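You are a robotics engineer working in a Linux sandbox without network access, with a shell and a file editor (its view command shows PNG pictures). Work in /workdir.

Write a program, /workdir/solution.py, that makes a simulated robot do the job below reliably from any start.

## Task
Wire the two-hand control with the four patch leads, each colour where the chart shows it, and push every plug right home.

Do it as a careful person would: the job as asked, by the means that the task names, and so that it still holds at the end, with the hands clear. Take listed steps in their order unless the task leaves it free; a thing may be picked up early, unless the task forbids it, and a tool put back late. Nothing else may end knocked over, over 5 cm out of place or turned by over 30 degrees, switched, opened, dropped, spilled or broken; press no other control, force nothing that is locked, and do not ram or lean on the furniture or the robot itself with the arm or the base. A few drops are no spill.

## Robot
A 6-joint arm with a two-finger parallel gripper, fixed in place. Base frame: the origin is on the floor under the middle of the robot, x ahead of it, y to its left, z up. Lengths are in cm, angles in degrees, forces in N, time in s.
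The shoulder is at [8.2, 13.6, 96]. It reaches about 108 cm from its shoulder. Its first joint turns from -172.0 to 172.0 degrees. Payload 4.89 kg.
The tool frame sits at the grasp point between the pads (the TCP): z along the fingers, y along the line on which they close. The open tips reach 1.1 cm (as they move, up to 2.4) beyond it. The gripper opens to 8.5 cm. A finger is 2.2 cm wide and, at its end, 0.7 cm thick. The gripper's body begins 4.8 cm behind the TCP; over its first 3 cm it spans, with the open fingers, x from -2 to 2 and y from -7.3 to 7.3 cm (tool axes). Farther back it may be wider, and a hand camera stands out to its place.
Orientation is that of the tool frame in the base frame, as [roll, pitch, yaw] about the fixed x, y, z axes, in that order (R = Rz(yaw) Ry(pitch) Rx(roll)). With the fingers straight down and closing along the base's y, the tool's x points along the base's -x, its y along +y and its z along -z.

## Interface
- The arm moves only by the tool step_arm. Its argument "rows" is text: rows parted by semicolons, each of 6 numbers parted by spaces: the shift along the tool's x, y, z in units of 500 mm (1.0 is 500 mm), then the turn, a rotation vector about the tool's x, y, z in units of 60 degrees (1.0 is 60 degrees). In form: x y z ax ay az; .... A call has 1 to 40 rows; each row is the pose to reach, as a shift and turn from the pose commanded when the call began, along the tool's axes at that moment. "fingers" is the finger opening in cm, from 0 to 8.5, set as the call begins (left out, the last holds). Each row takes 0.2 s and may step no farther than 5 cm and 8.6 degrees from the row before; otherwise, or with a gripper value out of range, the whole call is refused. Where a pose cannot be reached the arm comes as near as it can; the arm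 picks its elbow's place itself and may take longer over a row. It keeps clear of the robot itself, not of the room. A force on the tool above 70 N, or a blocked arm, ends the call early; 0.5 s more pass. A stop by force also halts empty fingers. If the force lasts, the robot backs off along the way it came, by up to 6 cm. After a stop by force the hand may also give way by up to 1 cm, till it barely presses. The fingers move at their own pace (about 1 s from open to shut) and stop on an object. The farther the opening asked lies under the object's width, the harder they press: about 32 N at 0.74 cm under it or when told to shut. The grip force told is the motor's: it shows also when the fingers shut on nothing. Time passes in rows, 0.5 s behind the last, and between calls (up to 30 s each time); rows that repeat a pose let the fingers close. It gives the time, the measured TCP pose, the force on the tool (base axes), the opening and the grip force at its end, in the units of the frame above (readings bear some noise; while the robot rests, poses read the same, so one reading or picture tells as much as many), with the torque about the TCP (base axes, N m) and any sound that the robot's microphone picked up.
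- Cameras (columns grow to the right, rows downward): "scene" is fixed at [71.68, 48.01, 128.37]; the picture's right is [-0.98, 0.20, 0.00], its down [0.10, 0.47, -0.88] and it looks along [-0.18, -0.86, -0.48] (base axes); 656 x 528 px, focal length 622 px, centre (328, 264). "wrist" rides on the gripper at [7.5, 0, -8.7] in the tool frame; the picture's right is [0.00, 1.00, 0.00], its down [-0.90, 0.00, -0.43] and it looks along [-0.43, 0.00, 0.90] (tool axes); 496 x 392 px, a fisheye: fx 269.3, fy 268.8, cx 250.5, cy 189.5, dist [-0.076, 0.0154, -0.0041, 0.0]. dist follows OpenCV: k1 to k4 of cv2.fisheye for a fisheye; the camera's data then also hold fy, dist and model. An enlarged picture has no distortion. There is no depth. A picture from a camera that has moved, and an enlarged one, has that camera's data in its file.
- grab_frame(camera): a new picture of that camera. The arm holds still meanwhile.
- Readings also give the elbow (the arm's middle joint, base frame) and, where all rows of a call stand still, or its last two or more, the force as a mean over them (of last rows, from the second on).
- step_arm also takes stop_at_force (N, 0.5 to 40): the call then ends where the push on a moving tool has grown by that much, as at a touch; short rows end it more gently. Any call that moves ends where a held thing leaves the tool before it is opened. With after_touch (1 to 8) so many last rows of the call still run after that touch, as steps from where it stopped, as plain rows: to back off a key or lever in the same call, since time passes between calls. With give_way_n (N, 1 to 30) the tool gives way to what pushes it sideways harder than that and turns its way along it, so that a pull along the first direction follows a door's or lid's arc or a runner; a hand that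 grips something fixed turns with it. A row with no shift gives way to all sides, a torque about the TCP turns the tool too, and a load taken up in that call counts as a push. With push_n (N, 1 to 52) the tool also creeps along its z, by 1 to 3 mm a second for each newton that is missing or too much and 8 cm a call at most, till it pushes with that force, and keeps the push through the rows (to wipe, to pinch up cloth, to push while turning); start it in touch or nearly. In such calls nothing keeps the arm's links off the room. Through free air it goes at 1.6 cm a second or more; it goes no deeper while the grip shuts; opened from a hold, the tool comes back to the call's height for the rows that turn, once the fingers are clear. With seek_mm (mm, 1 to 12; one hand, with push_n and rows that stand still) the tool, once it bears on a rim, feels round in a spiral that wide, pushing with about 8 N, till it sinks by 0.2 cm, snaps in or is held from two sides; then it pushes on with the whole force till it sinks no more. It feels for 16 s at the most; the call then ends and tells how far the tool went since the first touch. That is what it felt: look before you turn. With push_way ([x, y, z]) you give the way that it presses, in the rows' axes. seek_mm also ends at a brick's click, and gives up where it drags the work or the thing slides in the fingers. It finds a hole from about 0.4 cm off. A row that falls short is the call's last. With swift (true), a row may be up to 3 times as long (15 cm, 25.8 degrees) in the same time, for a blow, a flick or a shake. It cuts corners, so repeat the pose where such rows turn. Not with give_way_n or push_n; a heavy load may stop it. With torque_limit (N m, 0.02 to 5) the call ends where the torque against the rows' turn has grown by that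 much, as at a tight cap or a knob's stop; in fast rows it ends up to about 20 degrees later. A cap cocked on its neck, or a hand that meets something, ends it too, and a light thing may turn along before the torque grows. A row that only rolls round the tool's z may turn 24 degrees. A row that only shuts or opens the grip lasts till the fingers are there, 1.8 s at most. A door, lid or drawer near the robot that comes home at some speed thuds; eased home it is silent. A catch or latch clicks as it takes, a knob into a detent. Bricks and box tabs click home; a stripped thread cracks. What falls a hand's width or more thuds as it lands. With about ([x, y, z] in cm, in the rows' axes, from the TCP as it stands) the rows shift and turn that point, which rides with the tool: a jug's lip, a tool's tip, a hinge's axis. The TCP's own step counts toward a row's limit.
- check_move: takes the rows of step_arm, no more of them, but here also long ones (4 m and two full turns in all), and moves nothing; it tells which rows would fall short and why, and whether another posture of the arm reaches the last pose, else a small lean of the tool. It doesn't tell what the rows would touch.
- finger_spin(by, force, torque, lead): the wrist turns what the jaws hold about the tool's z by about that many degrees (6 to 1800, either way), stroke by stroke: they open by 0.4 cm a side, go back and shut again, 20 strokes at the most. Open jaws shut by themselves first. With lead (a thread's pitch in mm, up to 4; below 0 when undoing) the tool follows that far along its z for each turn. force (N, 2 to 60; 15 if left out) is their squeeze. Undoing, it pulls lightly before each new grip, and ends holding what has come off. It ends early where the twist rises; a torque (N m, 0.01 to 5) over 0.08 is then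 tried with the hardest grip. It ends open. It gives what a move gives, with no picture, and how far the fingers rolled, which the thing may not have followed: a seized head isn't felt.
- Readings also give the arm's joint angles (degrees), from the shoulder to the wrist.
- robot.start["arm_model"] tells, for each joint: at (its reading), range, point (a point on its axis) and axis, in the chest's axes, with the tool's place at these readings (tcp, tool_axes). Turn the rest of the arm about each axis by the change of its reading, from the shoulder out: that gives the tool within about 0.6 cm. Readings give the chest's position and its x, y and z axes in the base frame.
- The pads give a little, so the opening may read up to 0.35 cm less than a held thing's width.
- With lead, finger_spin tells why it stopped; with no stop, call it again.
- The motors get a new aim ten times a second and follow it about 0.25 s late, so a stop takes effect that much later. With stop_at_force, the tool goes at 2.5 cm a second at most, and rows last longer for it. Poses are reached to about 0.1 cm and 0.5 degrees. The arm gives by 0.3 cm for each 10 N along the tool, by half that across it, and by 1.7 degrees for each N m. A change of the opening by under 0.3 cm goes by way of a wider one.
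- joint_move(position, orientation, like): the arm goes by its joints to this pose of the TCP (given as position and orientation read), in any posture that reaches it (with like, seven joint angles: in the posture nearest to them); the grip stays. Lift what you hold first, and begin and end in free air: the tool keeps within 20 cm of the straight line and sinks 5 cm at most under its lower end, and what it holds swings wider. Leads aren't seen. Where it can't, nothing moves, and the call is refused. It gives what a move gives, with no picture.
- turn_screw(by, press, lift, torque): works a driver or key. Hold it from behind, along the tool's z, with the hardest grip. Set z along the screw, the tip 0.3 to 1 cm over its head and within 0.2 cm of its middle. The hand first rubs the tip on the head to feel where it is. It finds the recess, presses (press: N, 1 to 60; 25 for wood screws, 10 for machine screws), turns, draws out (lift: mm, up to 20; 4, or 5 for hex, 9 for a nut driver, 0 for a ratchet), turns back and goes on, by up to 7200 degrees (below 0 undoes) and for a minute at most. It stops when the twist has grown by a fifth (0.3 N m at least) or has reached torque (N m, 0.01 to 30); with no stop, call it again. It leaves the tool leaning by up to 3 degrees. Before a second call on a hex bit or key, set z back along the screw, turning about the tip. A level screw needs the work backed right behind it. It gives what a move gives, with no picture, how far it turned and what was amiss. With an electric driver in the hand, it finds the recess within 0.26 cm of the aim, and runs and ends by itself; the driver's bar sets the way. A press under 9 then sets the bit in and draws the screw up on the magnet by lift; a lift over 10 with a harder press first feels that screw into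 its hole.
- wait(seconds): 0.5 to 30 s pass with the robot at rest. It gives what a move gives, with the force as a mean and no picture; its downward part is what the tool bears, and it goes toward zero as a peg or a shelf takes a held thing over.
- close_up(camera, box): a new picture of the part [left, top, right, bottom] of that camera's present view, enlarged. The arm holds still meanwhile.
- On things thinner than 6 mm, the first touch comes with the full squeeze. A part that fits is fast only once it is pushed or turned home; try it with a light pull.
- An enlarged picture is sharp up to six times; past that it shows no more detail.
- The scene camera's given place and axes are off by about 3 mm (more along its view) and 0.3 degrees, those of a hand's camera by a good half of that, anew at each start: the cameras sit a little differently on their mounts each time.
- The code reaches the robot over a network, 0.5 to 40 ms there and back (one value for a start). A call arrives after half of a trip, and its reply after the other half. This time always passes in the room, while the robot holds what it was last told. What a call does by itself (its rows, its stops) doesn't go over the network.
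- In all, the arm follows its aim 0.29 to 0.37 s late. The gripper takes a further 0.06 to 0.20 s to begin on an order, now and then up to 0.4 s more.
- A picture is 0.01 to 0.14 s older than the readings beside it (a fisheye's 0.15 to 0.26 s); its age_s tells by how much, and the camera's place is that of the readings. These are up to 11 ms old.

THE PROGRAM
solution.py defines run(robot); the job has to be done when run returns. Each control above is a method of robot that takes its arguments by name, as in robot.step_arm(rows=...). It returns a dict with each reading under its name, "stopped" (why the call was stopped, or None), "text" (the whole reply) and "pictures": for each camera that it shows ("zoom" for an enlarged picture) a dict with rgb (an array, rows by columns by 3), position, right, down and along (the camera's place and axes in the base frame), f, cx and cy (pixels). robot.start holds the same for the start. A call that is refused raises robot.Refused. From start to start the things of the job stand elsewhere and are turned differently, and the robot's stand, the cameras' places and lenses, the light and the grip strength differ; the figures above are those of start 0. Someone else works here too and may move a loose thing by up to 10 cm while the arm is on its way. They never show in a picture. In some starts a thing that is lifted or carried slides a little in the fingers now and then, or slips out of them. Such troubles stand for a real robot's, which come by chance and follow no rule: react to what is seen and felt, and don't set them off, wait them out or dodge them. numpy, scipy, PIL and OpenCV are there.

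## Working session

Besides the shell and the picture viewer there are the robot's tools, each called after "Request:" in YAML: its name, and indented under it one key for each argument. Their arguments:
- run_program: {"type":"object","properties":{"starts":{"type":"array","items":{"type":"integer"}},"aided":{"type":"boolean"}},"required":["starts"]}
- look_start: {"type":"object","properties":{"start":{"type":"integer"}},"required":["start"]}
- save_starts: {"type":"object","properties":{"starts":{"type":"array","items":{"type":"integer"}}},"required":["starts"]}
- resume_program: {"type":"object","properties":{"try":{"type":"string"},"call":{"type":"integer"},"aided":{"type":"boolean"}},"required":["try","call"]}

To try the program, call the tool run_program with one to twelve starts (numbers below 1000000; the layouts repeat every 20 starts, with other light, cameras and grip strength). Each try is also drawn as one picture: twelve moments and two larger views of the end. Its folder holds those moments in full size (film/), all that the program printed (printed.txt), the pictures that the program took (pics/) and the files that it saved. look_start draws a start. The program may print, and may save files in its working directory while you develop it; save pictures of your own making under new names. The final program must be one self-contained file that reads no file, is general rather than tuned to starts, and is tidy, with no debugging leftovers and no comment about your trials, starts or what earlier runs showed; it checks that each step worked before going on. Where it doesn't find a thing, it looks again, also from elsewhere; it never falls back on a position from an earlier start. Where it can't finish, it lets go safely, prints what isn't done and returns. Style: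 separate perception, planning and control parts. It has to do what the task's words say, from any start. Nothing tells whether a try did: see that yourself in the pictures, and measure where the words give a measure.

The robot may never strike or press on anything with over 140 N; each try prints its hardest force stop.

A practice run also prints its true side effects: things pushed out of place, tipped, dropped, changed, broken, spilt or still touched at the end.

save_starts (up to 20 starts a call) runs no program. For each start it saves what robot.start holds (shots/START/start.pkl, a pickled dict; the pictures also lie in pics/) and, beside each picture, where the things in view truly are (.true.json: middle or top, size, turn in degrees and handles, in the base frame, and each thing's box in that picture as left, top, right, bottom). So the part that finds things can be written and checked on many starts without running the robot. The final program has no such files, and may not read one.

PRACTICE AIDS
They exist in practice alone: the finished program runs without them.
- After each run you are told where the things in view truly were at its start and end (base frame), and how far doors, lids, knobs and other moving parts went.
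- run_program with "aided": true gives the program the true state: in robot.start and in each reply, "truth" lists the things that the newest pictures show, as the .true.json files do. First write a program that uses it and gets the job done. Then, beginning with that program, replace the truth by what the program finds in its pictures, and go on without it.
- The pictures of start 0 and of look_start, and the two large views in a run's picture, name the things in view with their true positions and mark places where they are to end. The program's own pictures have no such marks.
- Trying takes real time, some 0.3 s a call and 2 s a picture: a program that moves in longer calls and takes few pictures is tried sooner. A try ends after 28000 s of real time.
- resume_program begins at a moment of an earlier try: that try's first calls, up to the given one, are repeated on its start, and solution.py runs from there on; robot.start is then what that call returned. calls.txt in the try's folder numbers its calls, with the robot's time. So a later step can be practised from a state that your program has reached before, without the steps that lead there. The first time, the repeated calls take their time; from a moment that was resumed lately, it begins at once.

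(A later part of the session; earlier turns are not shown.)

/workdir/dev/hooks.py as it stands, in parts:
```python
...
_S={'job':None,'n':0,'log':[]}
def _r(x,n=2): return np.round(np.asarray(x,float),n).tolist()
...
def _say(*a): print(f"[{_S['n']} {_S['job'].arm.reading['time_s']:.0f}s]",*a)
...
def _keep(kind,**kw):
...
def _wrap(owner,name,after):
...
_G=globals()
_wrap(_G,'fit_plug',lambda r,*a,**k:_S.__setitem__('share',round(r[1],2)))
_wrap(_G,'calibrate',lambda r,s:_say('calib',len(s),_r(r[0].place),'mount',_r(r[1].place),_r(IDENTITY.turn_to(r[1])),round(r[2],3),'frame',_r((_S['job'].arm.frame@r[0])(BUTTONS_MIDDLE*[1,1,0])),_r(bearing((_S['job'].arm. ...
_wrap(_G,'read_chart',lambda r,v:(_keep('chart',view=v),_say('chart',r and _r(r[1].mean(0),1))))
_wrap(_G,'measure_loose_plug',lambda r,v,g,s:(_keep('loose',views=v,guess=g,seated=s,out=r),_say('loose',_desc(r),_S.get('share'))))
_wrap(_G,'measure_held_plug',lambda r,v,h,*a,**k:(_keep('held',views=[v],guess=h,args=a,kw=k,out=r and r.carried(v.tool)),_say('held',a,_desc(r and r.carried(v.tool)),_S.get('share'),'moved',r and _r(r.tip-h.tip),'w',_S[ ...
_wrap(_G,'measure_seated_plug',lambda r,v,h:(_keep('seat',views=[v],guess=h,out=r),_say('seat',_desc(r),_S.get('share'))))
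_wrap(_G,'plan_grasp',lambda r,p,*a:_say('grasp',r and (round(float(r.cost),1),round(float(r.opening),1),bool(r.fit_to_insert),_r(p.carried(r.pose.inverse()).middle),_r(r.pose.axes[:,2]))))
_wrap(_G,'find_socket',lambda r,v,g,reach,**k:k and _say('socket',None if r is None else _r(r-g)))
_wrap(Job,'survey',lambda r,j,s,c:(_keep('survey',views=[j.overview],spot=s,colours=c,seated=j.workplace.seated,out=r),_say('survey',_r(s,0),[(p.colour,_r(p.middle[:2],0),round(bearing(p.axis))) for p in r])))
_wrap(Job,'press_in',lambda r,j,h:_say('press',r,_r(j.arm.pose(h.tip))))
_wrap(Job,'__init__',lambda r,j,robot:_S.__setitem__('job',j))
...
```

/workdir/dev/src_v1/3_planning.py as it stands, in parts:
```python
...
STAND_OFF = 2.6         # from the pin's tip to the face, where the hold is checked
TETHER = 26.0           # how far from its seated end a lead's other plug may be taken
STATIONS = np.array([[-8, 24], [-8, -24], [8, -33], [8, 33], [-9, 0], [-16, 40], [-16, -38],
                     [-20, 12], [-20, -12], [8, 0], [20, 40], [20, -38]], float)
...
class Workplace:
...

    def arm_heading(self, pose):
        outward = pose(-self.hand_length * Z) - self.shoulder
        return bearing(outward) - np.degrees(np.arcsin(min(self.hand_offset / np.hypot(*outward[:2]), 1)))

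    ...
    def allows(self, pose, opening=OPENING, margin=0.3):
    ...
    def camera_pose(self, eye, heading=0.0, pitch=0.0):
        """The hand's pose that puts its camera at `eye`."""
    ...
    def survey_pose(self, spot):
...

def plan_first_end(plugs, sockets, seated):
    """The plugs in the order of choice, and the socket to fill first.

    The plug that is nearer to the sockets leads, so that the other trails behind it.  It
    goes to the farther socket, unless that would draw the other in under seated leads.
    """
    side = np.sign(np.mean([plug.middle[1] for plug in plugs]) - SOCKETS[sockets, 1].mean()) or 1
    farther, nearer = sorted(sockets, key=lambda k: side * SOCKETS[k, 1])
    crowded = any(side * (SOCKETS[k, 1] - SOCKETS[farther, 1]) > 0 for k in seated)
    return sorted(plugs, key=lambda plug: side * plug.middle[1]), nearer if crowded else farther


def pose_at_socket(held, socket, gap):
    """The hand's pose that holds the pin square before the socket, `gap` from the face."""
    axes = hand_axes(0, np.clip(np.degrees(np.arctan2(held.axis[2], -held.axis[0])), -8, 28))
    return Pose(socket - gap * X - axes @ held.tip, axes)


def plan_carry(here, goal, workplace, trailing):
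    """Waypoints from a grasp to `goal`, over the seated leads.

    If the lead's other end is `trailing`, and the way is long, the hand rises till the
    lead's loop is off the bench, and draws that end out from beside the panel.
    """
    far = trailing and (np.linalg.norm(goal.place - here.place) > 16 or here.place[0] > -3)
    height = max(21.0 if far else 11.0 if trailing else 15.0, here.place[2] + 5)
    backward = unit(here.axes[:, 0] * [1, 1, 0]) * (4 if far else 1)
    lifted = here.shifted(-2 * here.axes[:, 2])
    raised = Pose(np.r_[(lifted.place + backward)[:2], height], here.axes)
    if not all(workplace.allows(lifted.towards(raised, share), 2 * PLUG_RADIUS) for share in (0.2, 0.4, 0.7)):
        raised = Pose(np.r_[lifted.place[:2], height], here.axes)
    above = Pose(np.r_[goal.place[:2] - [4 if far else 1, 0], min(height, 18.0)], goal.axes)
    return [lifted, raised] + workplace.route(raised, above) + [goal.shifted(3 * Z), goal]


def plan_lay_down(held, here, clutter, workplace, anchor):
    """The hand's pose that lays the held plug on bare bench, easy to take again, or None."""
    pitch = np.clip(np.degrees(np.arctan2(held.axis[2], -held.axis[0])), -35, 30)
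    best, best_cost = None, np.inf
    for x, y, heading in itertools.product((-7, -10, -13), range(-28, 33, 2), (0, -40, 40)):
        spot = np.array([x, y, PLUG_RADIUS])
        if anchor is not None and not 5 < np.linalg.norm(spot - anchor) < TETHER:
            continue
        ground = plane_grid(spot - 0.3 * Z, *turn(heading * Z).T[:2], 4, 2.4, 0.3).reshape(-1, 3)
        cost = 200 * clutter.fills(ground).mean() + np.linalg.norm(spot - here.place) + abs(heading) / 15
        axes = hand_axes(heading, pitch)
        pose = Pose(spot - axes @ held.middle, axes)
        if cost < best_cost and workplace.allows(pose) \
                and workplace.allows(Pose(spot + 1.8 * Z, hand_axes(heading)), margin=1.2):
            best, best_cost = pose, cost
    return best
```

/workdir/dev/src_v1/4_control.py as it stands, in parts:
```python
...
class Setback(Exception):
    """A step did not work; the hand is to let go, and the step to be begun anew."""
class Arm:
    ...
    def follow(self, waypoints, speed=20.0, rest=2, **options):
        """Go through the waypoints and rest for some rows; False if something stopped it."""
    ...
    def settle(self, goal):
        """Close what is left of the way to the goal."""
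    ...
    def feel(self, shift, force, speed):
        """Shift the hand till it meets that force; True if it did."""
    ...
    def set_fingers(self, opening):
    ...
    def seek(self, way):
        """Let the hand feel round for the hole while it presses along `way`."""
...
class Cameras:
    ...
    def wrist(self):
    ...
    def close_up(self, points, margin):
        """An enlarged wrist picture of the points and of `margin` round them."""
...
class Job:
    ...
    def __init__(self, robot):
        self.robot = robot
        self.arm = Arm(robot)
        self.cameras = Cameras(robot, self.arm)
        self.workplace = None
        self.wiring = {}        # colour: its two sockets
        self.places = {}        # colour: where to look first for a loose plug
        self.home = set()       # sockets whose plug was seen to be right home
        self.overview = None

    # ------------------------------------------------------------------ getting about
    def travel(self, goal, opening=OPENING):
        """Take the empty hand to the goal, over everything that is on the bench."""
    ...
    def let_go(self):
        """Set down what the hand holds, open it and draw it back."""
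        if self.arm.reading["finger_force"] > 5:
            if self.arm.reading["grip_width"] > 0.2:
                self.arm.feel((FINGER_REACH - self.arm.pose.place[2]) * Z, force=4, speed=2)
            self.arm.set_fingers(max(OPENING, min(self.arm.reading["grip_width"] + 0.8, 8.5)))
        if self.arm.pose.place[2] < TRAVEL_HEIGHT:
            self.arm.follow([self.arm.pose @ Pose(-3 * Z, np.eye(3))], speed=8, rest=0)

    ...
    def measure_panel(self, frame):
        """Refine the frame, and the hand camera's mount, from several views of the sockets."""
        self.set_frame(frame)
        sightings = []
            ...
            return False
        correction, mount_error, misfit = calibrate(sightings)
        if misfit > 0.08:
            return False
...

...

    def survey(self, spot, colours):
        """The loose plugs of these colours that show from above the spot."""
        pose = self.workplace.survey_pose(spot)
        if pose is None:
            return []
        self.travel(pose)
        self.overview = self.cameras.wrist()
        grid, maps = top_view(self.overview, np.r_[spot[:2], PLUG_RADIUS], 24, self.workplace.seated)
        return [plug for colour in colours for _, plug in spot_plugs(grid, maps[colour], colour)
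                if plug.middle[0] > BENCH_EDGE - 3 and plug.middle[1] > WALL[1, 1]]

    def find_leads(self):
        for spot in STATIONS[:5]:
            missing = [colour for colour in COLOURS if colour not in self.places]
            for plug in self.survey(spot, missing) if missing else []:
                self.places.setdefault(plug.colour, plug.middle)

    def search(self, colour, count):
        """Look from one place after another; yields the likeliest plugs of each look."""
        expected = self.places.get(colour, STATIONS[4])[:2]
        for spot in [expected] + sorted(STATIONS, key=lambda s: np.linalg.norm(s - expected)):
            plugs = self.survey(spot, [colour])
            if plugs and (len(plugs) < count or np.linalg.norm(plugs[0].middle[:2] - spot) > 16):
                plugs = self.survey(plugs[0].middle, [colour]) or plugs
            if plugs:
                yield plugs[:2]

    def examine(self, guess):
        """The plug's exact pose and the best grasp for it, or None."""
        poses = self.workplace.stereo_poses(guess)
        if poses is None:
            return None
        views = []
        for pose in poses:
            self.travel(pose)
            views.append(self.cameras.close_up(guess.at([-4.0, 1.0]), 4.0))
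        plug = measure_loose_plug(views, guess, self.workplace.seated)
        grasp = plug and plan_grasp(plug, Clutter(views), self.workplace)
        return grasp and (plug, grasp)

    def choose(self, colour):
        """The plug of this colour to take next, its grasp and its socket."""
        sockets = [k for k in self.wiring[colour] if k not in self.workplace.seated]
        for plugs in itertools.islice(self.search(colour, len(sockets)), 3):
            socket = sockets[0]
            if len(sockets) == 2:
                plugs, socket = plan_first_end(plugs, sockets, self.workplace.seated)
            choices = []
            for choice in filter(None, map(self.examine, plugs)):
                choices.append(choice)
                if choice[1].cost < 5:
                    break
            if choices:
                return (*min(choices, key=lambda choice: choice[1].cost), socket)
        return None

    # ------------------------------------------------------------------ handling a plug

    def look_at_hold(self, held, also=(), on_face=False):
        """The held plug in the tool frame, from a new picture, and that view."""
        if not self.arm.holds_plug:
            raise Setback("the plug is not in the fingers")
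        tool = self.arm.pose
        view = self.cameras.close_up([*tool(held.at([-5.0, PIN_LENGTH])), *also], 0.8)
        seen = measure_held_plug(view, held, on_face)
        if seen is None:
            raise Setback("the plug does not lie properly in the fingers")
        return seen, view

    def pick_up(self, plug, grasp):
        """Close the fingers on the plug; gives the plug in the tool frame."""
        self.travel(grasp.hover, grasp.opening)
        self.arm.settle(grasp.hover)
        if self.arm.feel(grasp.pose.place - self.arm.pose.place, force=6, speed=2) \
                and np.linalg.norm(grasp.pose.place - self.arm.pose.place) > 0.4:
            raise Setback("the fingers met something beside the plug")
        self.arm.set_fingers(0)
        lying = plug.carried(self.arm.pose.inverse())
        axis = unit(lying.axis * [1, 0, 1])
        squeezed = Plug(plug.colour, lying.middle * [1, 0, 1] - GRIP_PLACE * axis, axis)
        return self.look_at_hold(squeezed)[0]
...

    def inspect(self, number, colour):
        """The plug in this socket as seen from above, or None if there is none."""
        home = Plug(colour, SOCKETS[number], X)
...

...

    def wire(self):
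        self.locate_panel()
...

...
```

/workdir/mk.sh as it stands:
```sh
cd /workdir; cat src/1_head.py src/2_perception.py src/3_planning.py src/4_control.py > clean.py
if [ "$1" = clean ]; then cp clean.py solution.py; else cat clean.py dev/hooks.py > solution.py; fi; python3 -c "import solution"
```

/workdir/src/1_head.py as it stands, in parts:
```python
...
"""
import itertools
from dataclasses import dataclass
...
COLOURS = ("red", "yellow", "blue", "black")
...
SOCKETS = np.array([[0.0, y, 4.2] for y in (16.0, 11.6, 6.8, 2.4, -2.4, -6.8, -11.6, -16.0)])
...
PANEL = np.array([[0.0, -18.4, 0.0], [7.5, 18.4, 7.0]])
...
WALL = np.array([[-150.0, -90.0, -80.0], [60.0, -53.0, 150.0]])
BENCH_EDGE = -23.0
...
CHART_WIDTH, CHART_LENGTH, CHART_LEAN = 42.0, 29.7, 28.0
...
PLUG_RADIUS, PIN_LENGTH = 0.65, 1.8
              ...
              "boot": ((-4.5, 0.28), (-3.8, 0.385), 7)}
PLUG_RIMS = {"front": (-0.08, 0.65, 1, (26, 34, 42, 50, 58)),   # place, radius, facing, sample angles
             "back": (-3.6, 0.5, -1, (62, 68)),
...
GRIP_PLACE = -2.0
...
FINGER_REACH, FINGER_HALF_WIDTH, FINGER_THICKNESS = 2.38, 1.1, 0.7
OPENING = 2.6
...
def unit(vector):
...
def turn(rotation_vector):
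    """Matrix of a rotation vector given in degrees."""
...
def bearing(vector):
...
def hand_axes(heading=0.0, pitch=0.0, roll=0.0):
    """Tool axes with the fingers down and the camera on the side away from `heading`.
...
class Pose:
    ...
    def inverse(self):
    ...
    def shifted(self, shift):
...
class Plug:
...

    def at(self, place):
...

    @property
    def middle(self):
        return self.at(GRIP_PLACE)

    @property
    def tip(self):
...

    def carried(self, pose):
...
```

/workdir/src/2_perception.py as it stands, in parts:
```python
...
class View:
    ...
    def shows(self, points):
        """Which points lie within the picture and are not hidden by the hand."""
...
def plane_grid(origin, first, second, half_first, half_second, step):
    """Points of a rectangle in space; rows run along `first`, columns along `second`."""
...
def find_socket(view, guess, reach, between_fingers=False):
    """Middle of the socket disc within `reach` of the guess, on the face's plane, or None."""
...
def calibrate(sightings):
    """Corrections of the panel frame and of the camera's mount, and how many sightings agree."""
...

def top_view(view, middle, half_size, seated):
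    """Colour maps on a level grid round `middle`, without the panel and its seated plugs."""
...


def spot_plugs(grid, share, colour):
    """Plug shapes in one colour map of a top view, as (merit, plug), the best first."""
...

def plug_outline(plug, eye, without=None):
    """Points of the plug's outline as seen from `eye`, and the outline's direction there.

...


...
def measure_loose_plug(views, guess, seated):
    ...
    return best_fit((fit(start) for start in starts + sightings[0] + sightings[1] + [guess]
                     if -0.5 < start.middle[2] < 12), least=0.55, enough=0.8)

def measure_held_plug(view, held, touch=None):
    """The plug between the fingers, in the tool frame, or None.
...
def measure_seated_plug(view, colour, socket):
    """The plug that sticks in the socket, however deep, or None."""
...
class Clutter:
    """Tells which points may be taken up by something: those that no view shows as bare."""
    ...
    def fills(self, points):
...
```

```bash
cd /workdir && python3 - <<'E'
def sub(s,a,b,new):
    i=s.index(a); j=s.index(b,i) if b else len(s); return s[:i]+new+s[j:]
def rep(s,a,b):
    assert s.count(a)==1,(a,s.count(a)); return s.replace(a,b)
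open('dev/ed.py','w').write('''def sub(s,a,b,new):
    i=s.index(a); j=s.index(b,i) if b else len(s); return s[:i]+new+s[j:]
def rep(s,a,b):
    assert s.count(a)==1,(a,s.count(a)); return s.replace(a,b)
''')
p='src/1_head.py'; s=open(p).read()
s=rep(s,'"front": (-0.08, 0.65, 1, (26, 34, 42, 50, 58)),  ','"front": (-0.1, 0.65, 1, (26, 34, 42, 50, 58)),   ')
open(p,'w').write(s)
p='src/2_perception.py'; s=open(p).read()
s=rep(s,"least=0.55, enough=0.8)","least=0.58, enough=0.8)")
open(p,'w').write(s)

# ---------------- planning
p='src/3_planning.py'; s=open(p).read()
s=rep(s,"    def arm_heading(self, pose):",'''    def is_open_bench(self, point, eye):
        """Whether the line of sight to this point ends on the bench, and not on the chart."""
        near, far = self.chart.inverse()([eye, point])
        crossing = near + (far - near) * near[0] / (near[0] - far[0])
        on_chart = near[0] < 0 < far[0] and abs(crossing[1]) < CHART_WIDTH / 2
        return not on_chart and point[0] > BENCH_EDGE - 3 and point[1] > WALL[1, 1]

    def arm_heading(self, pose):''')
s=sub(s,"def plan_first_end","def plan_carry",'''def plan_first_end(plugs, sockets, seated):
    """For each plug the socket that suits it as the lead's first end, the best pair first.

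    The other plug stays or trails behind.  It should not come to lie under a seated lead,
    and the lead should not be crossed.
    """
    def cost(plug, number):
        own, goal = plug.middle[1], SOCKETS[number, 1]
        other = next((p.middle[1] for p in plugs if p is not plug), own)
        trailing = np.clip(other, goal - TRAIL, goal + TRAIL)
        crowding = sum(max(7 - abs(trailing - SOCKETS[k, 1]), 0) for k in [number, *seated])
        passed_over = (other - own) * (other - goal) < 0
        twisted = (other - goal) * (SOCKETS[sockets, 1].mean() - goal) < 0
        return crowding + 5 * passed_over + 3 * twisted + 0.1 * abs(own - goal)

    pairs = [(plug, min(sockets, key=lambda number: cost(plug, number))) for plug in plugs]
    return sorted(pairs, key=lambda pair: cost(*pair))


def levelling_pitch(held):
    """The hand's pitch at which the held plug is level."""
    return float(np.degrees(np.arctan2(held.axis[2], -held.axis[0])))


def pose_at_socket(held, socket, gap):
    """The hand's pose that holds the pin square before the socket, `gap` from the face."""
    axes = hand_axes(0, levelling_pitch(held))
    return Pose(socket - gap * X - axes @ held.tip, axes)


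def is_fit_to_insert(held, socket, workplace):
    """Whether the plug is held firmly, and so that it can go right home."""
    gripped = -held.front[0] / held.axis[0]
    deepest = held.at(gripped + np.array([-0.6, 0.6]))[:, 2].min()
    return (-20 < levelling_pitch(held) < 28 and -3.1 < gripped < -1.3 and deepest < FINGER_REACH
            and workplace.allows(pose_at_socket(held, socket, -PIN_LENGTH), 2 * PLUG_RADIUS, 0.15))


''')
s=rep(s,"min(height, 18.0)","min(height, 16.0)")
s=rep(s,"STATIONS = ","TRAIL = 17.0            # how far behind a carried plug the other one is dragged\nSTATIONS = ")
s=sub(s,"def plan_lay_down",None,'''def plan_lay_down(held, here, overview, workplace, anchor):
    """The hand's pose that lays the held plug on bare bench, easy to take again, or None."""
    clutter = Clutter([overview])
    best, best_cost = None, np.inf
    for x, y, heading in itertools.product((-7, -10, -13), range(-28, 33, 2), (0, -40, 40)):
        spot = np.array([x, y, PLUG_RADIUS])
        if anchor is not None and not 5 < np.linalg.norm(spot - anchor) < TETHER:
            continue
        ground = plane_grid(spot - 0.3 * Z, *turn(heading * Z).T[:2], 4, 2.4, 0.3).reshape(-1, 3)
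        cost = (200 * clutter.fills(ground).mean() + 20 * np.mean(~overview.shows(ground))
                + np.linalg.norm(spot - here.place) + abs(heading) / 15)
        axes = hand_axes(heading, np.clip(levelling_pitch(held), -25, 25))
        pose = Pose(spot - axes @ held.middle, axes)
        if cost < best_cost and workplace.allows(pose) \\
                and workplace.allows(Pose(spot + 1.8 * Z, hand_axes(heading)), margin=1.2):
            best, best_cost = pose, cost
    return best


def plan_draw_out(here, goal):
    """Waypoints that lift a whole lead by one plug and lay its other end beside the panel."""
    beside = np.sign(here.place[1]) * (PANEL[1, 1] + 8)
    places = ((-9, here.place[1], 12), (-9, here.place[1], 42), (-9, beside, 42), (-9, beside, 30),
              (-8, goal.place[1], 14))
    return [Pose(np.array(place, float), goal.axes) for place in places] + [goal.shifted(3 * Z), goal]
''')
open(p,'w').write(s)

# ---------------- control
p='src/4_control.py'; s=open(p).read()
s=rep(s,"        self.overview = None\n","        self.overview = None    # the last view of the bench from above\n        self.held = None        # the plug in the fingers, in the tool frame\n")
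s=rep(s,'''        """Set down what the hand holds, open it and draw it back."""
''','''        """Set down what the hand holds, open it and draw it back."""
        self.held = None
''')
s=rep(s,'''        correction, mount_error, misfit = calibrate(sightings)
        if misfit > 0.08:''','''        correction, mount_error, agreeing = calibrate(sightings)
        if agreeing < 0.8 * len(sightings):''')
s=sub(s,"    def survey(self","    def examine",'''    def survey(self, spot, colours):
        """What looks like loose plugs of these colours from above the spot, as (merit, plug)."""
        pose = self.workplace.survey_pose(spot)
        if pose is None:
            return []
        self.travel(pose)
        view = self.overview = self.cameras.wrist()
        grid, maps = top_view(view, np.r_[spot[:2], PLUG_RADIUS], 24, self.workplace.seated)
        return [(merit, plug) for colour in colours for merit, plug in spot_plugs(grid, maps[colour], colour)
                if self.workplace.is_open_bench(plug.middle, view.pose.place)]

    def find_leads(self):
        for spot in STATIONS[:5]:
            missing = [colour for colour in COLOURS if colour not in self.places]
            for merit, plug in self.survey(spot, missing) if missing else []:
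                if merit > PLAIN_MERIT:
                    self.places.setdefault(plug.colour, plug.middle)

    def search(self, colour, count):
        """Look from one place after another; yields lists of up to `count` likely plugs.

        Those that show plainly come as they are seen, the doubtful ones at the end.
        """
        expected = self.places.get(colour, STATIONS[4])[:2]
        doubtful, looks = [], 0
        for spot in [expected] + sorted(STATIONS, key=lambda s: np.linalg.norm(s - expected)):
            seen = self.survey(spot, [colour])
            if seen and seen[0][0] > PLAIN_MERIT - 0.07:
                all_plain = sum(merit > PLAIN_MERIT for merit, _ in seen) >= count
                if np.linalg.norm(seen[0][1].middle[:2] - spot) > (16 if all_plain else 5):
                    seen = self.survey(seen[0][1].middle, [colour]) or seen
            doubtful += seen
            if seen and seen[0][0] > PLAIN_MERIT:
                yield [plug for merit, plug in seen[:count] if merit > PLAIN_MERIT - 0.07]
                looks += 1
                if looks == 3:
                    break
        for plug in distinct_plugs(doubtful)[:4]:
            yield [plug]

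''')
s=sub(s,"    def choose(self","    def inspect",'''    def choose(self, colour):
        """The plug of this colour to take next, its grasp and its socket, or None."""
        sockets = [k for k in self.wiring[colour] if k not in self.workplace.seated]
        for guesses in self.search(colour, len(sockets)):
            choices = []
            for guess, number in plan_first_end(guesses, sockets, self.workplace.seated):
                found = self.examine(guess)
                if found:
                    choices.append((*found, number))
                    if found[1].cost < 5:
                        break
            if choices:
                return min(choices, key=lambda choice: choice[1].cost)
        return None

    # ------------------------------------------------------------------ handling a plug

    def look_at_hold(self, also=(), touch=None):
        """See anew how the plug lies in the fingers; gives the view."""
        if not self.arm.holds_plug:
            raise Setback("the plug is not in the fingers")
        view = self.cameras.close_up([*self.arm.pose(self.held.at([-5.0, PIN_LENGTH])), *also], 0.8)
        seen = measure_held_plug(view, self.held, touch)
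        if seen is None:
            raise Setback("the plug does not lie properly in the fingers")
        self.held = seen
        return view

    def pick_up(self, plug, grasp):
        self.travel(grasp.hover, grasp.opening)
        self.arm.settle(grasp.hover)
        if self.arm.feel(grasp.pose.place - self.arm.pose.place, force=6, speed=2) \\
                and np.linalg.norm(grasp.pose.place - self.arm.pose.place) > 0.4:
            raise Setback("the fingers met something beside the plug")
        self.arm.set_fingers(0)
        lying = plug.carried(self.arm.pose.inverse())
        axis = unit(lying.axis * [1, 0, 1])
        self.held = Plug(plug.colour, lying.middle * [1, 0, 1] - GRIP_PLACE * axis, axis)
        self.look_at_hold()

    def carry(self, waypoints):
        arrived = self.arm.follow(waypoints, speed=11)
        self.places[self.held.colour] = self.arm.pose.place - 3 * X
        if not self.arm.holds_plug:
            raise Setback("the plug slipped out of the fingers")
        if not arrived:
            raise Setback(f"the hand was stopped with the plug ({self.arm.reading['stopped']})")

    def lay_down(self):
        """Put the held plug where it can be taken again with a good grip."""
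        anchor = next((SOCKETS[k] for k in self.wiring[self.held.colour] if k in self.workplace.seated), None)
        goal = plan_lay_down(self.held, self.arm.pose, self.overview, self.workplace, anchor)
        if goal is not None:
            self.carry(plan_carry(self.arm.pose, goal.shifted(1.5 * Z), self.workplace, trailing=False))
        self.let_go()

    def press_in(self):
        """Press the pin ahead till it goes no deeper; True unless it stayed on the face."""
        depth = self.arm.pose(self.held.tip)[0]
        for force in (12, 15, 18, 18):
            self.arm.feel((PIN_LENGTH - depth + 0.55) * X, force, speed=0.7)
            before, depth = depth, self.arm.pose(self.held.tip)[0]
            if not self.arm.holds_plug or not max(0.3, before + 0.06) < depth < PIN_LENGTH + 0.2:
                break
        return depth > 0.8

    def insert(self, number):
        """From the stand-off, line the pin up with the socket and push it in."""
        touch = None
        for attempt in range(4):
            view = self.look_at_hold(also=[SOCKETS[number]], touch=touch)
            seen = find_socket(view, SOCKETS[number], 0.3, between_fingers=True)
            socket = SOCKETS[number] if seen is None else seen
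            if not is_fit_to_insert(self.held, socket, self.workplace):
                raise Setback("the plug has slid in the fingers")
            for gap in (1.4, 0.8, 0.4):
                self.arm.follow([pose_at_socket(self.held, socket, gap)], speed=6, rest=1)
            if attempt >= 2:
                self.arm.seek(X)
            if self.press_in() or not self.arm.holds_plug:
                return
            touch = self.arm.pose
            self.arm.follow([touch.shifted(-STAND_OFF * X)], speed=5)
        raise Setback("the pin did not find the socket")

''')
s=sub(s,"    def inspect","    def wire",'''    def release(self):
        self.held = None
        self.arm.set_fingers(OPENING)

    def inspect(self, number, colour):
        """The plug in this socket as seen from above, or None if there is none."""
        socket = SOCKETS[number]
        for back, aside in ((3.5, 0), (6, 4), (6, -4)):
            self.travel(self.workplace.camera_pose(socket + [-back, aside, 21], 0, -18))
            plug = measure_seated_plug(self.cameras.close_up([socket - 6 * X, socket], 1.2), colour, socket)
            if plug is not None:
                return plug
        self.workplace.seated.discard(number)
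        self.places[colour] = socket - 8 * X
        raise Setback(f"no plug is seen in socket {number + 1}")

    def regrip(self, plug):
        """Take hold of a plug that sticks in its socket."""
        pose = Pose(plug.at(GRIP_PLACE - 0.2) + (FINGER_REACH - 0.6) * Z, hand_axes())
        self.travel(pose.shifted(3 * Z))
        self.arm.feel(pose.place - self.arm.pose.place, force=6, speed=2)
        self.arm.set_fingers(0)
        if not self.arm.holds_plug:
            self.release()
            raise Setback("the fingers did not get hold of the plug in its socket")
        self.held = plug.carried(self.arm.pose.inverse())

    def confirm(self, number, colour):
        """See that the plug is right home, and push it on if it is not."""
        self.home.discard(number)
        self.workplace.seated.add(number)
        for allowance in (0.08, 0.12, 0.15):
            plug = self.inspect(number, colour)
            if plug.front[0] > -allowance:
                self.home.add(number)
                return
            self.regrip(plug)
            self.press_in()
            self.release()

    # ------------------------------------------------------------------ the job

    def seat(self, number):
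        colour = self.held.colour
        self.insert(number)
        self.release()
        self.confirm(number, colour)

    def draw_out(self, number, colour):
        """Free a lead's loose end: unplug the other, lift the whole lead and plug it in again."""
        self.regrip(self.inspect(number, colour))
        self.home.discard(number)
        self.workplace.seated.discard(number)
        goal = pose_at_socket(self.held, SOCKETS[number], STAND_OFF)
        self.arm.follow([goal], speed=2)
        if self.arm.holds_plug:
            self.carry(plan_draw_out(self.arm.pose, goal))
            self.seat(number)
        else:
            self.release()
            self.confirm(number, colour)

    def plug_one_end(self, colour):
        anchors = [k for k in self.wiring[colour] if k in self.workplace.seated]
        choice = self.choose(colour)
        if choice is None:
            if anchors:
                self.draw_out(anchors[0], colour)
            raise Setback("no loose plug was found where the hand can take it")
        plug, grasp, number = choice
        self.places[colour] = plug.middle
        self.pick_up(plug, grasp)
        if not is_fit_to_insert(self.held, SOCKETS[number], self.workplace):
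            self.lay_down()
            return
        goal = pose_at_socket(self.held, SOCKETS[number], STAND_OFF)
        self.carry(plan_carry(self.arm.pose, goal, self.workplace, trailing=not anchors))
        self.seat(number)
        self.places[colour] = np.array([-7.0, 0.4 * goal.place[1] + 0.6 * plug.middle[1]])

    def attempt(self, step, colour, *arguments):
        """Do one step for a lead; after a setback, free the hand."""
        try:
            step(*arguments, colour)
        except (Setback, self.robot.Refused) as trouble:
            print(f"Lead {colour}: {trouble}.")
            lifted = self.held is not None and self.arm.pose(self.held.middle)[2] > 2.5
            with contextlib.suppress(Setback, self.robot.Refused):
                if lifted and self.arm.holds_plug:
                    self.lay_down()
            self.let_go()

''')
s=rep(s,'''    @property
    def heard_snap(self):
        return "snap" in str(self.reading.get("heard"))

''','')
s=rep(s,'as seen from above, or None if there is none."""','as seen from above."""')
open(p,'w').write(s)

p='src/2_perception.py'; s=open(p).read()
s=rep(s,"def plug_outline",'''def distinct_plugs(sightings):
    """One plug for each place among these (merit, plug) pairs, the best first."""
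    plugs = []
    for _, plug in sorted(sightings, key=lambda sighting: -sighting[0]):
        if all(np.linalg.norm(plug.middle - other.middle) > 3 for other in plugs):
            plugs.append(plug)
    return plugs


def plug_outline''')
s=rep(s,"def top_view(","PLAIN_MERIT = 0.84      # shapes of less merit may be a half-hidden plug, or no plug at all\n\n\ndef top_view(")
open(p,'w').write(s)
p='src/1_head.py'; s=open(p).read(); s=rep(s,"import itertools","import contextlib\nimport itertools"); open(p,'w').write(s)

p='dev/hooks.py'; s=open(p).read()
s=sub(s,"_wrap(_G,'fit_plug'","_wrap(_G,'calibrate'","_wrap(_G,'fit_plug',lambda r,*a,**k:_S.setdefault('sh',[]).append(round(r[1],2)))\ndef _sh():\n    s=_S.pop('sh',[0]); return f'{max(s)}/{len(s)}'\n")
s=s.replace("_S.get('share')","_sh()")
s=rep(s,"args=a,kw=k,","args=list(a),")
s=rep(s,"_say('held',a,","_say('held',a[0] is not None,")
s=rep(s,"lambda r,v,h:(_keep('seat',views=[v],guess=h,out=r)","lambda r,v,c,k:(_keep('seat',views=[v],guess=Plug(c,k,X),out=r)")
s=rep(s,"seated=j.workplace.seated,out=r)","seated=j.workplace.seated,out=[p for _,p in r])")
s=rep(s,"[(p.colour,_r(p.middle[:2],0),round(bearing(p.axis))) for p in r]","' '.join(f'{p.colour}({p.middle[0]:.0f},{p.middle[1]:.0f} h{bearing(p.axis):.0f} {m:.2f})' for m,p in r)")
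s=rep(s,"lambda r,j,h:_say('press',r,_r(j.arm.pose(h.tip))))","lambda r,j:_say('press',r,_r(j.arm.pose(j.held.tip)),'w',j.arm.reading['grip_width'],'trail',_S['tips'][-6:]))\n_wrap(Arm,'follow',lambda r,a,*x,**k:_S['job'].held and _S.setdefault('tips',[]).append(_r(a.pose(_S['job'].held.tip))+([a.reading['heard']] if a.reading.get('heard') else [])))\n_wrap(_G,'plan_lay_down',lambda r,*a:_say('laydown',r and _r(r.place,0)))\n_wrap(Job,'regrip',lambda r,j,p:_say('regrip'))")
open(p,'w').write(s)
E
sh mk.sh
cat > dev/sum.py <<'E'
import sys,glob,re,shutil,os
for d in sorted(glob.glob(f'/workdir/runs/{sys.argv[1]}*'),key=lambda d:int(d.split('start')[-1])):
    o='/workdir/data/'+os.path.basename(d); os.makedirs(o,exist_ok=True)
    for f in glob.glob(d+'/*.pkl')+[d+'/log.txt']: shutil.copy(f,o)
    L=open(d+'/log.txt').read().splitlines()
    n=lambda k:sum(k in l for l in L)
    print('==',os.path.basename(d),'surveys',n('] survey'),'loose',n('] loose'),'miss',n('press False'),'regrip',n('regrip'),'lay',n('laydown'))
    for l in L:
        show=False
        if not l.startswith('[') and not l.startswith(('The chart','All eight')): show=True
        if '!!' in l or 'None' in l and 'socket' not in l or 'laydown' in l or 'regrip' in l: show=True
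        if 'press False' in l: show=True; l=l[:l.index('trail')]+l[-46:]
        m=re.search(r'grasp \(([\d.]+)',l)
        if m and float(m[1])>3: show=True
        m=re.search(r' ([\d.]+)/(\d+)',l)
        if m and float(m[1])<0.75: show=True
        m=re.search(r'ds(-?[\d.]+)',l)
        if m and abs(float(m[1]))>3.5: show=True
        m=re.search(r'moved \[(.*?)\]',l)
        if m and max(abs(float(x)) for x in m[1].split(','))>0.22: show=True
        if show: print('  ',l[:150])
E
```

```text
(no output)
```

Request:
run_program:
  starts: [0,4,5,6,9,10,11,12]
  aided: true

```text
start 0: the program ran to its end; ended at 359 s after 236 calls; force stops 0; side effects: none; picture: runs/008_start0/film.png
truly, at the start (base frame, cm): red patch lead middle [55.7, -12.3, 74.0]; red plug middle [66.9, -16.5, 74.6], turned -125.0 degrees; red plug middle [63.5, -21.3, 74.6], turned -125.0 degrees; yellow patch lead middle [71.9, -3.6, 74.3]; yellow plug middle [81.8, -10.2, 74.6], turned -138.0 degrees; yellow plug middle [77.3, -14.2, 74.6], turned -138.0 degrees; black patch lead middle [39.7, -37.3, 74.3]; black plug middle [49.3, -44.3, 74.6], turned -141.0 degrees; black plug middle [44.7, -48.1, 74.6], turned -141.0 degrees; blue patch lead middle [36.8, -67.0, 74.3]; blue plug middle [48.5, -69.2, 74.6], turned -115.0 degrees; blue plug middle [45.9, -74.6, 74.6], turned -115.0 degrees; black workpiece middle [86.6, -3.2, 75.2], turned -135.0 degrees; brass thumb nut middle [88.9, 9.0, 75.1], turned -135.0 degrees
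truly, at the end (base frame, cm): red patch lead middle [61.0, -23.7, 76.1]; red plug middle [72.2, -28.4, 78.2], turned -135.0 degrees; red plug middle [65.7, -34.9, 78.2], turned -135.0 degrees; yellow patch lead middle [54.7, -33.4, 77.2]; yellow plug middle [52.7, -47.9, 78.2], turned -135.0 degrees; yellow plug middle [69.1, -31.5, 78.2], turned -135.0 degrees; black patch lead middle [46.8, -38.3, 76.0]; black plug middle [59.2, -41.4, 78.2], turned -135.0 degrees; black plug middle [49.6, -51.0, 78.2], turned -135.0 degrees; blue patch lead middle [52.4, -33.9, 76.5]; blue plug middle [56.1, -44.5, 78.2], turned -135.0 degrees; blue plug middle [62.6, -38.0, 78.2], turned -135.0 degrees; right hand button middle [54.9, -53.2, 81.6], slid to -0.0 (shut 0.0, open 0.4); left hand button middle [74.4, -33.7, 81.6], slid to -0.0 (shut 0.0, open 0.4)
truly, parts that move: right hand button slides from 0 (shut) to 4 (open) mm: -0 at the start, -0 to -0 on the way, -0 at the end; left hand button slides from 0 (shut) to 4 (open) mm: -0 at the start, -0 to -0 on the way, -0 at the end
All eight plugs are right home.
 real 300 cpu 12

start 4: the program ran to its end; ended at 1743 s after 1142 calls; force stops 1, the hardest at 90 N; side effects: none; picture: runs/008_start4/film.png
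truly, at the start (base frame, cm): red patch lead middle [46.3, -8.9, 74.3]; red plug middle [57.0, -14.1, 74.6], turned -131.0 degrees; red plug middle [53.1, -18.6, 74.6], turned -131.0 degrees; yellow patch lead middle [64.8, -3.3, 74.3]; yellow plug middle [72.6, -12.5, 74.6], turned -157.0 degrees; yellow plug middle [67.0, -14.8, 74.6], turned -157.0 degrees; black patch lead middle [18.6, -33.0, 74.2]; black plug middle [27.5, -40.9, 74.6], turned -146.0 degrees; black plug middle [22.5, -44.2, 74.6], turned -146.0 degrees; blue patch lead middle [15.5, -58.7, 74.3]; blue plug middle [27.4, -58.7, 74.6], turned -105.0 degrees; blue plug middle [25.8, -64.5, 74.6], turned -105.0 degrees; right hand button middle [37.2, -49.6, 81.6], slid to -0.0 (shut 0.0, open 0.4)
truly, at the end (base frame, cm): red patch lead middle [44.8, -18.3, 75.6]; red plug middle [54.5, -24.8, 78.2], turned -135.0 degrees; red plug middle [48.0, -31.3, 78.2], turned -135.0 degrees; yellow patch lead middle [44.0, -17.1, 75.3]; yellow plug middle [56.2, -17.2, 74.7], turned -117.0 degrees; yellow plug middle [51.4, -27.9, 78.2], turned -135.0 degrees; black patch lead middle [29.1, -34.8, 76.1]; black plug middle [41.5, -37.8, 78.2], turned -135.0 degrees; black plug middle [31.9, -47.4, 78.2], turned -135.0 degrees; blue patch lead middle [34.6, -30.4, 76.6]; blue plug middle [38.4, -40.9, 78.2], turned -135.0 degrees; blue plug middle [44.9, -34.4, 78.2], turned -135.0 degrees; left hand button middle [56.7, -30.1, 81.6], slid to -0.0 (shut 0.0, open 0.4); right hand button middle [37.2, -49.6, 81.6], slid to -0.0 (shut 0.0, open 0.4)
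truly, parts that move: right hand button slides from 0 (shut) to 4 (open) mm: -0 at the start, -0 to -0 on the way, -0 at the end; left hand button slides from 0 (shut) to 4 (open) mm: -0 at the start, -0 to -0 on the way, -0 at the end
lie properly in the fingers.
Lead yellow: the plug does not lie properly in the fingers.
Lead yellow: the plug does not lie properly in the fingers.
Lead yellow: the plug does not lie properly in the fingers.
Lead yellow: the plug does not lie properly in the fingers.
Lead yellow: the plug does not lie properly in the fingers.
Lead yellow: the plug does not lie properly in the fingers.
Lead yellow: the plug does not lie properly in the fingers.
Lead yellow: the plug does not lie properly in the fingers.
Lead yellow: the plug does not lie properly in the fingers.
Lead yellow: the plug does not lie properly in the fingers.
Not done: no plug is right home in sockets [7], counted from the left.
 real 1561 cpu 188

start 5: the program ran to its end; ended at 376 s after 248 calls; force stops 0; side effects: none; picture: runs/008_start5/film.png
truly, at the start (base frame, cm): red patch lead middle [60.6, 0.0, 74.3]; red plug middle [65.6, -10.8, 74.6], turned -170.0 degrees; red plug middle [59.7, -11.8, 74.6], turned -170.0 degrees; yellow patch lead middle [79.0, -0.2, 74.3]; yellow plug middle [87.6, -8.4, 74.6], turned -148.0 degrees; yellow plug middle [82.5, -11.6, 74.6], turned -148.0 degrees; black patch lead middle [30.6, -23.9, 74.1]; black plug middle [41.4, -28.7, 74.6], turned -128.0 degrees; black plug middle [37.7, -33.3, 74.6], turned -128.0 degrees; blue patch lead middle [28.6, -53.5, 74.3]; blue plug middle [40.0, -57.1, 74.6], turned -123.0 degrees; blue plug middle [36.8, -62.1, 74.6], turned -123.0 degrees; black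 workpiece middle [83.1, 7.4, 75.2], turned -135.0 degrees
truly, at the end (base frame, cm): red patch lead middle [57.5, -13.1, 76.1]; red plug middle [68.7, -17.8, 78.2], turned -135.0 degrees; red plug middle [62.1, -24.3, 78.2], turned -135.0 degrees; yellow patch lead middle [51.1, -22.8, 77.2]; yellow plug middle [49.1, -37.3, 78.2], turned -135.0 degrees; yellow plug middle [65.5, -20.9, 78.2], turned -135.0 degrees; black patch lead middle [43.2, -27.7, 76.0]; black plug middle [55.6, -30.8, 78.2], turned -135.0 degrees; black plug middle [46.0, -40.4, 78.2], turned -135.0 degrees; blue patch lead middle [49.1, -23.1, 76.4]; blue plug middle [52.5, -33.9, 78.2], turned -135.0 degrees; blue plug middle [59.0, -27.4, 78.2], turned -135.0 degrees; right hand button middle [51.3, -42.6, 81.6], slid to -0.0 (shut 0.0, open 0.4); left hand button middle [70.8, -23.1, 81.6], slid to -0.0 (shut 0.0, open 0.4)
truly, parts that move: left hand button slides from 0 (shut) to 4 (open) mm: -0 at the start, -0 to -0 on the way, -0 at the end; right hand button slides from 0 (shut) to 4 (open) mm: -0 at the start, -0 to -0 on the way, -0 at the end
All eight plugs are right home.
 real 334 cpu 12

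start 6: the program ran to its end; ended at 391 s after 255 calls; force stops 0; side effects: none; picture: runs/008_start6/film.png
truly, at the start (base frame, cm): red patch lead middle [51.8, -8.6, 74.0]; red plug middle [62.6, -13.4, 74.6], turned -128.0 degrees; red plug middle [59.0, -18.0, 74.6], turned -128.0 degrees; yellow patch lead middle [68.5, -14.6, 74.3]; yellow plug middle [79.1, -17.9, 74.6], turned -111.0 degrees; yellow plug middle [76.9, -23.5, 74.6], turned -111.0 degrees; black patch lead middle [33.1, -33.5, 74.3]; black plug middle [40.2, -43.0, 74.6], turned -158.0 degrees; black plug middle [34.6, -45.2, 74.6], turned -158.0 degrees; blue patch lead middle [19.8, -51.1, 74.3]; blue plug middle [30.0, -57.1, 74.6], turned -135.0 degrees; blue plug middle [25.8, -61.3, 74.6], turned -135.0 degrees; right hand button middle [47.8, -53.2, 81.6], slid to -0.0 (shut 0.0, open 0.4)
truly, at the end (base frame, cm): red patch lead middle [53.9, -23.8, 76.1]; red plug middle [65.1, -28.4, 78.2], turned -135.0 degrees; red plug middle [58.6, -34.9, 78.2], turned -135.0 degrees; yellow patch lead middle [47.7, -33.7, 77.7]; yellow plug middle [45.6, -47.9, 78.2], turned -135.0 degrees; yellow plug middle [62.0, -31.5, 78.2], turned -135.0 degrees; black patch lead middle [39.7, -38.3, 76.1]; black plug middle [52.1, -41.4, 78.2], turned -135.0 degrees; black plug middle [42.5, -51.0, 78.2], turned -135.0 degrees; blue patch lead middle [45.3, -33.8, 76.6]; blue plug middle [49.0, -44.5, 78.2], turned -135.0 degrees; blue plug middle [55.5, -38.0, 78.2], turned -135.0 degrees; left hand button middle [67.3, -33.7, 81.6], slid to -0.0 (shut 0.0, open 0.4); right hand button middle [47.8, -53.2, 81.6], slid to -0.0 (shut 0.0, open 0.4); wiring chart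 middle [77.5, -52.4, 87.3], turned -137.0 degrees
truly, parts that move: right hand button slides from 0 (shut) to 4 (open) mm: -0 at the start, -0 to -0 on the way, -0 at the end; left hand button slides from 0 (shut) to 4 (open) mm: -0 at the start, -0 to -0 on the way, -0 at the end
All eight plugs are right home.
 real 325 cpu 13

start 9: the program ran to its end; ended at 381 s after 251 calls; force stops 0; side effects: none; picture: runs/008_start9/film.png
truly, at the start (base frame, cm): red patch lead middle [49.3, -5.4, 74.1]; red plug middle [58.9, -12.5, 74.6], turned -141.0 degrees; red plug middle [54.3, -16.2, 74.6], turned -141.0 degrees; yellow patch lead middle [64.3, -3.4, 74.3]; yellow plug middle [74.8, -8.9, 74.6], turned -132.0 degrees; yellow plug middle [70.8, -13.3, 74.6], turned -132.0 degrees; black patch lead middle [19.0, -33.7, 73.9]; black plug middle [28.3, -41.0, 74.6], turned -143.0 degrees; black plug middle [23.5, -44.6, 74.6], turned -143.0 degrees; blue patch lead middle [26.0, -50.2, 74.3]; blue plug middle [36.2, -56.9, 74.6], turned -151.0 degrees; blue plug middle [31.0, -59.8, 74.6], turned -151.0 degrees; left hand button middle [63.8, -30.1, 81.6], slid to -0.0 (shut 0.0, open 0.4); black workpiece middle [76.0, 0.4, 75.2], turned -135.0 degrees; red workpiece middle [82.0, -4.9, 75.2], turned -135.0 degrees; silver workpiece middle [82.0, 5.7, 75.2], turned -135.0 degrees
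truly, at the end (base frame, cm): red patch lead middle [50.4, -20.2, 76.1]; red plug middle [61.6, -24.8, 78.2], turned -135.0 degrees; red plug middle [55.1, -31.3, 78.2], turned -135.0 degrees; yellow patch lead middle [44.1, -30.0, 77.2]; yellow plug middle [42.1, -44.3, 78.2], turned -135.0 degrees; yellow plug middle [58.5, -27.9, 78.2], turned -135.0 degrees; black patch lead middle [36.2, -34.8, 76.1]; black plug middle [48.6, -37.8, 78.2], turned -135.0 degrees; black plug middle [39.0, -47.4, 78.2], turned -135.0 degrees; blue patch lead middle [40.9, -31.0, 77.1]; blue plug middle [52.0, -34.4, 78.2], turned 45.0 degrees; blue plug middle [45.5, -40.9, 78.2], turned -135.0 degrees; right hand button middle [44.3, -49.6, 81.6], slid to -0.0 (shut 0.0, open 0.4); left hand button middle [63.8, -30.1, 81.6], slid to -0.0 (shut 0.0, open 0.4)
truly, parts that move: left hand button slides from 0 (shut) to 4 (open) mm: -0 at the start, -0 to -0 on the way, -0 at the end; right hand button slides from 0 (shut) to 4 (open) mm: -0 at the start, -0 to -0 on the way, -0 at the end
All eight plugs are right home.
 real 327 cpu 14

start 10: the program ran to its end; ended at 359 s after 236 calls; force stops 0; side effects: none; picture: runs/008_start10/film.png
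truly, at the start (base frame, cm): red patch lead middle [35.5, -9.3, 73.8]; red plug middle [45.8, -15.3, 74.6], turned -135.0 degrees; red plug middle [41.6, -19.5, 74.6], turned -135.0 degrees; yellow patch lead middle [59.1, -11.0, 74.3]; yellow plug middle [70.0, -15.8, 74.6], turned -128.0 degrees; yellow plug middle [66.3, -20.5, 74.6], turned -128.0 degrees; black patch lead middle [14.9, -41.5, 74.3]; black plug middle [26.2, -45.4, 74.6], turned -124.0 degrees; black plug middle [22.9, -50.4, 74.6], turned -124.0 degrees; blue patch lead middle [19.4, -62.4, 74.3]; blue plug middle [24.7, -73.1, 74.6], turned -169.0 degrees; blue plug middle [18.8, -74.3, 74.6], turned -169.0 degrees; black workpiece middle [65.4, -3.2, 75.2], turned -135.0 degrees; red workpiece middle [71.4, -8.5, 75.2], turned -135.0 degrees; left hand button middle [53.2, -33.7, 81.6], slid to -0.0 (shut 0.0, open 0.4); silver workpiece middle [71.4, 2.1, 75.2], turned -135.0 degrees
truly, at the end (base frame, cm): red patch lead middle [39.8, -23.7, 76.0]; red plug middle [51.0, -28.4, 78.2], turned -135.0 degrees; red plug middle [44.5, -34.9, 78.2], turned -135.0 degrees; yellow patch lead middle [33.5, -33.4, 77.2]; yellow plug middle [31.5, -47.9, 78.2], turned -135.0 degrees; yellow plug middle [47.9, -31.5, 78.2], turned -135.0 degrees; black patch lead middle [25.6, -38.4, 76.0]; black plug middle [38.0, -41.4, 78.2], turned -135.0 degrees; black plug middle [28.4, -51.0, 78.2], turned -135.0 degrees; blue patch lead middle [31.2, -33.8, 76.4]; blue plug middle [34.9, -44.5, 78.2], turned -135.0 degrees; blue plug middle [41.4, -38.0, 78.2], turned -135.0 degrees; right hand button middle [33.7, -53.2, 81.6], slid to -0.0 (shut 0.0, open 0.4); left hand button middle [53.2, -33.7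, 81.6], slid to -0.0 (shut 0.0, open 0.4); wiring chart middle [63.7, -52.8, 87.3], turned -118.0 degrees
truly, parts that move: left hand button slides from 0 (shut) to 4 (open) mm: -0 at the start, -0 to -0 on the way, -0 at the end; right hand button slides from 0 (shut) to 4 (open) mm: -0 at the start, -0 to -0 on the way, -0 at the end
All eight plugs are right home.
 real 318 cpu 12

start 11: the program ran to its end; ended at 356 s after 233 calls; force stops 0; side effects: none; picture: runs/008_start11/film.png
truly, at the start (base frame, cm): red patch lead middle [57.0, -18.1, 74.3]; red plug middle [68.9, -19.5, 74.6], turned -111.0 degrees; red plug middle [66.7, -25.1, 74.6], turned -111.0 degrees; yellow patch lead middle [77.3, -10.8, 74.3]; yellow plug middle [85.6, -19.4, 74.6], turned -150.0 degrees; yellow plug middle [80.4, -22.3, 74.6], turned -150.0 degrees; black patch lead middle [35.8, -36.4, 74.2]; black plug middle [44.4, -44.6, 74.6], turned -149.0 degrees; black plug middle [39.3, -47.7, 74.6], turned -149.0 degrees; blue patch lead middle [36.8, -63.0, 74.3]; blue plug middle [48.5, -64.9, 74.6], turned -114.0 degrees; blue plug middle [46.1, -70.3, 74.6], turned -114.0 degrees
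truly, at the end (base frame, cm): red patch lead middle [61.0, -23.8, 76.0]; red plug middle [72.2, -28.4, 78.2], turned -135.0 degrees; red plug middle [65.7, -34.9, 78.2], turned -135.0 degrees; yellow patch lead middle [54.7, -33.4, 77.2]; yellow plug middle [52.7, -47.9, 78.2], turned -135.0 degrees; yellow plug middle [69.1, -31.5, 78.2], turned -135.0 degrees; black patch lead middle [46.7, -38.4, 76.1]; black plug middle [59.2, -41.4, 78.2], turned -135.0 degrees; black plug middle [49.6, -51.0, 78.2], turned -135.0 degrees; blue patch lead middle [52.5, -33.8, 76.4]; blue plug middle [56.1, -44.5, 78.2], turned -135.0 degrees; blue plug middle [62.6, -38.0, 78.2], turned -135.0 degrees; left hand button middle [74.4, -33.7, 81.6], slid to -0.0 (shut 0.0, open 0.4); right hand button middle [54.9, -53.2, 81.6], slid to -0.0 (shut 0.0, open 0.4)
truly, parts that move: right hand button slides from 0 (shut) to 4 (open) mm: -0 at the start, -0 to -0 on the way, -0 at the end; left hand button slides from 0 (shut) to 4 (open) mm: -0 at the start, -0 to -0 on the way, -0 at the end
All eight plugs are right home.
 real 302 cpu 12

start 12: the program ran to its end; ended at 476 s after 358 calls; force stops 0; side effects: none; picture: runs/008_start12/film.png
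truly, at the start (base frame, cm): red patch lead middle [47.5, -17.2, 74.3]; red plug middle [58.2, -22.5, 74.6], turned -131.0 degrees; red plug middle [54.2, -27.0, 74.6], turned -131.0 degrees; yellow patch lead middle [61.3, -12.3, 74.3]; yellow plug middle [71.3, -18.7, 74.6], turned -137.0 degrees; yellow plug middle [66.9, -22.7, 74.6], turned -137.0 degrees; black patch lead middle [18.8, -36.5, 74.1]; black plug middle [27.5, -44.6, 74.6], turned -147.0 degrees; black plug middle [22.5, -47.8, 74.6], turned -147.0 degrees; blue patch lead middle [6.7, -59.1, 74.3]; blue plug middle [16.6, -65.8, 74.6], turned -139.0 degrees; blue plug middle [12.1, -69.7, 74.6], turned -139.0 degrees; left hand button middle [56.7, -37.2, 81.6], slid to -0.0 (shut 0.0, open 0.4); right hand button middle [37.2, -56.7, 81.6], slid to -0.0 (shut 0.0, open 0.4); wiring chart middle [69.8, -55.4, 87.3], turned -128.0 degrees
truly, at the end (base frame, cm): red patch lead middle [43.3, -27.3, 76.0]; red plug middle [54.5, -31.9, 78.2], turned -135.0 degrees; red plug middle [48.0, -38.4, 78.2], turned -135.0 degrees; yellow patch lead middle [37.0, -36.9, 77.2]; yellow plug middle [35.0, -51.4, 78.2], turned -135.0 degrees; yellow plug middle [51.4, -35.0, 78.2], turned -135.0 degrees; black patch lead middle [29.0, -41.9, 76.2]; black plug middle [41.5, -44.9, 78.2], turned -135.0 degrees; black plug middle [31.9, -54.5, 78.2], turned -135.0 degrees; blue patch lead middle [6.7, -59.1, 74.3]; blue plug middle [16.6, -65.8, 74.6], turned -139.0 degrees; blue plug middle [12.1, -69.7, 74.6], turned -139.0 degrees; right hand button middle [37.2, -56.7, 81.6], slid to -0.0 (shut 0.0, open 0.4); left hand button middle [56.7, -37.2, 81.6], slid to -0.0 (shut 0.0, open 0.4)
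truly, parts that move: left hand button slides from 0 (shut) to 4 (open) mm: -0 at the start, -0 to -0 on the way, -0 at the end; right hand button slides from 0 (shut) to 4 (open) mm: -0 at the start, -0 to -0 on the way, -0 at the end
 blue: no loose plug was found where the hand can take it.
Lead blue: no loose plug was found where the hand can take it.
Lead blue: no loose plug was found where the hand can take it.
Lead blue: no loose plug was found where the hand can take it.
Lead blue: no loose plug was found where the hand can take it.
Lead blue: no loose plug was found where the hand can take it.
Lead blue: no loose plug was found where the hand can take it.
Lead blue: no loose plug was found where the hand can take it.
Lead blue: no loose plug was found where the hand can take it.
Lead blue: no loose plug was found where the hand can take it.
Not done: no plug is right home in sockets [4, 6], counted from the left.
 real 423 cpu 38
```

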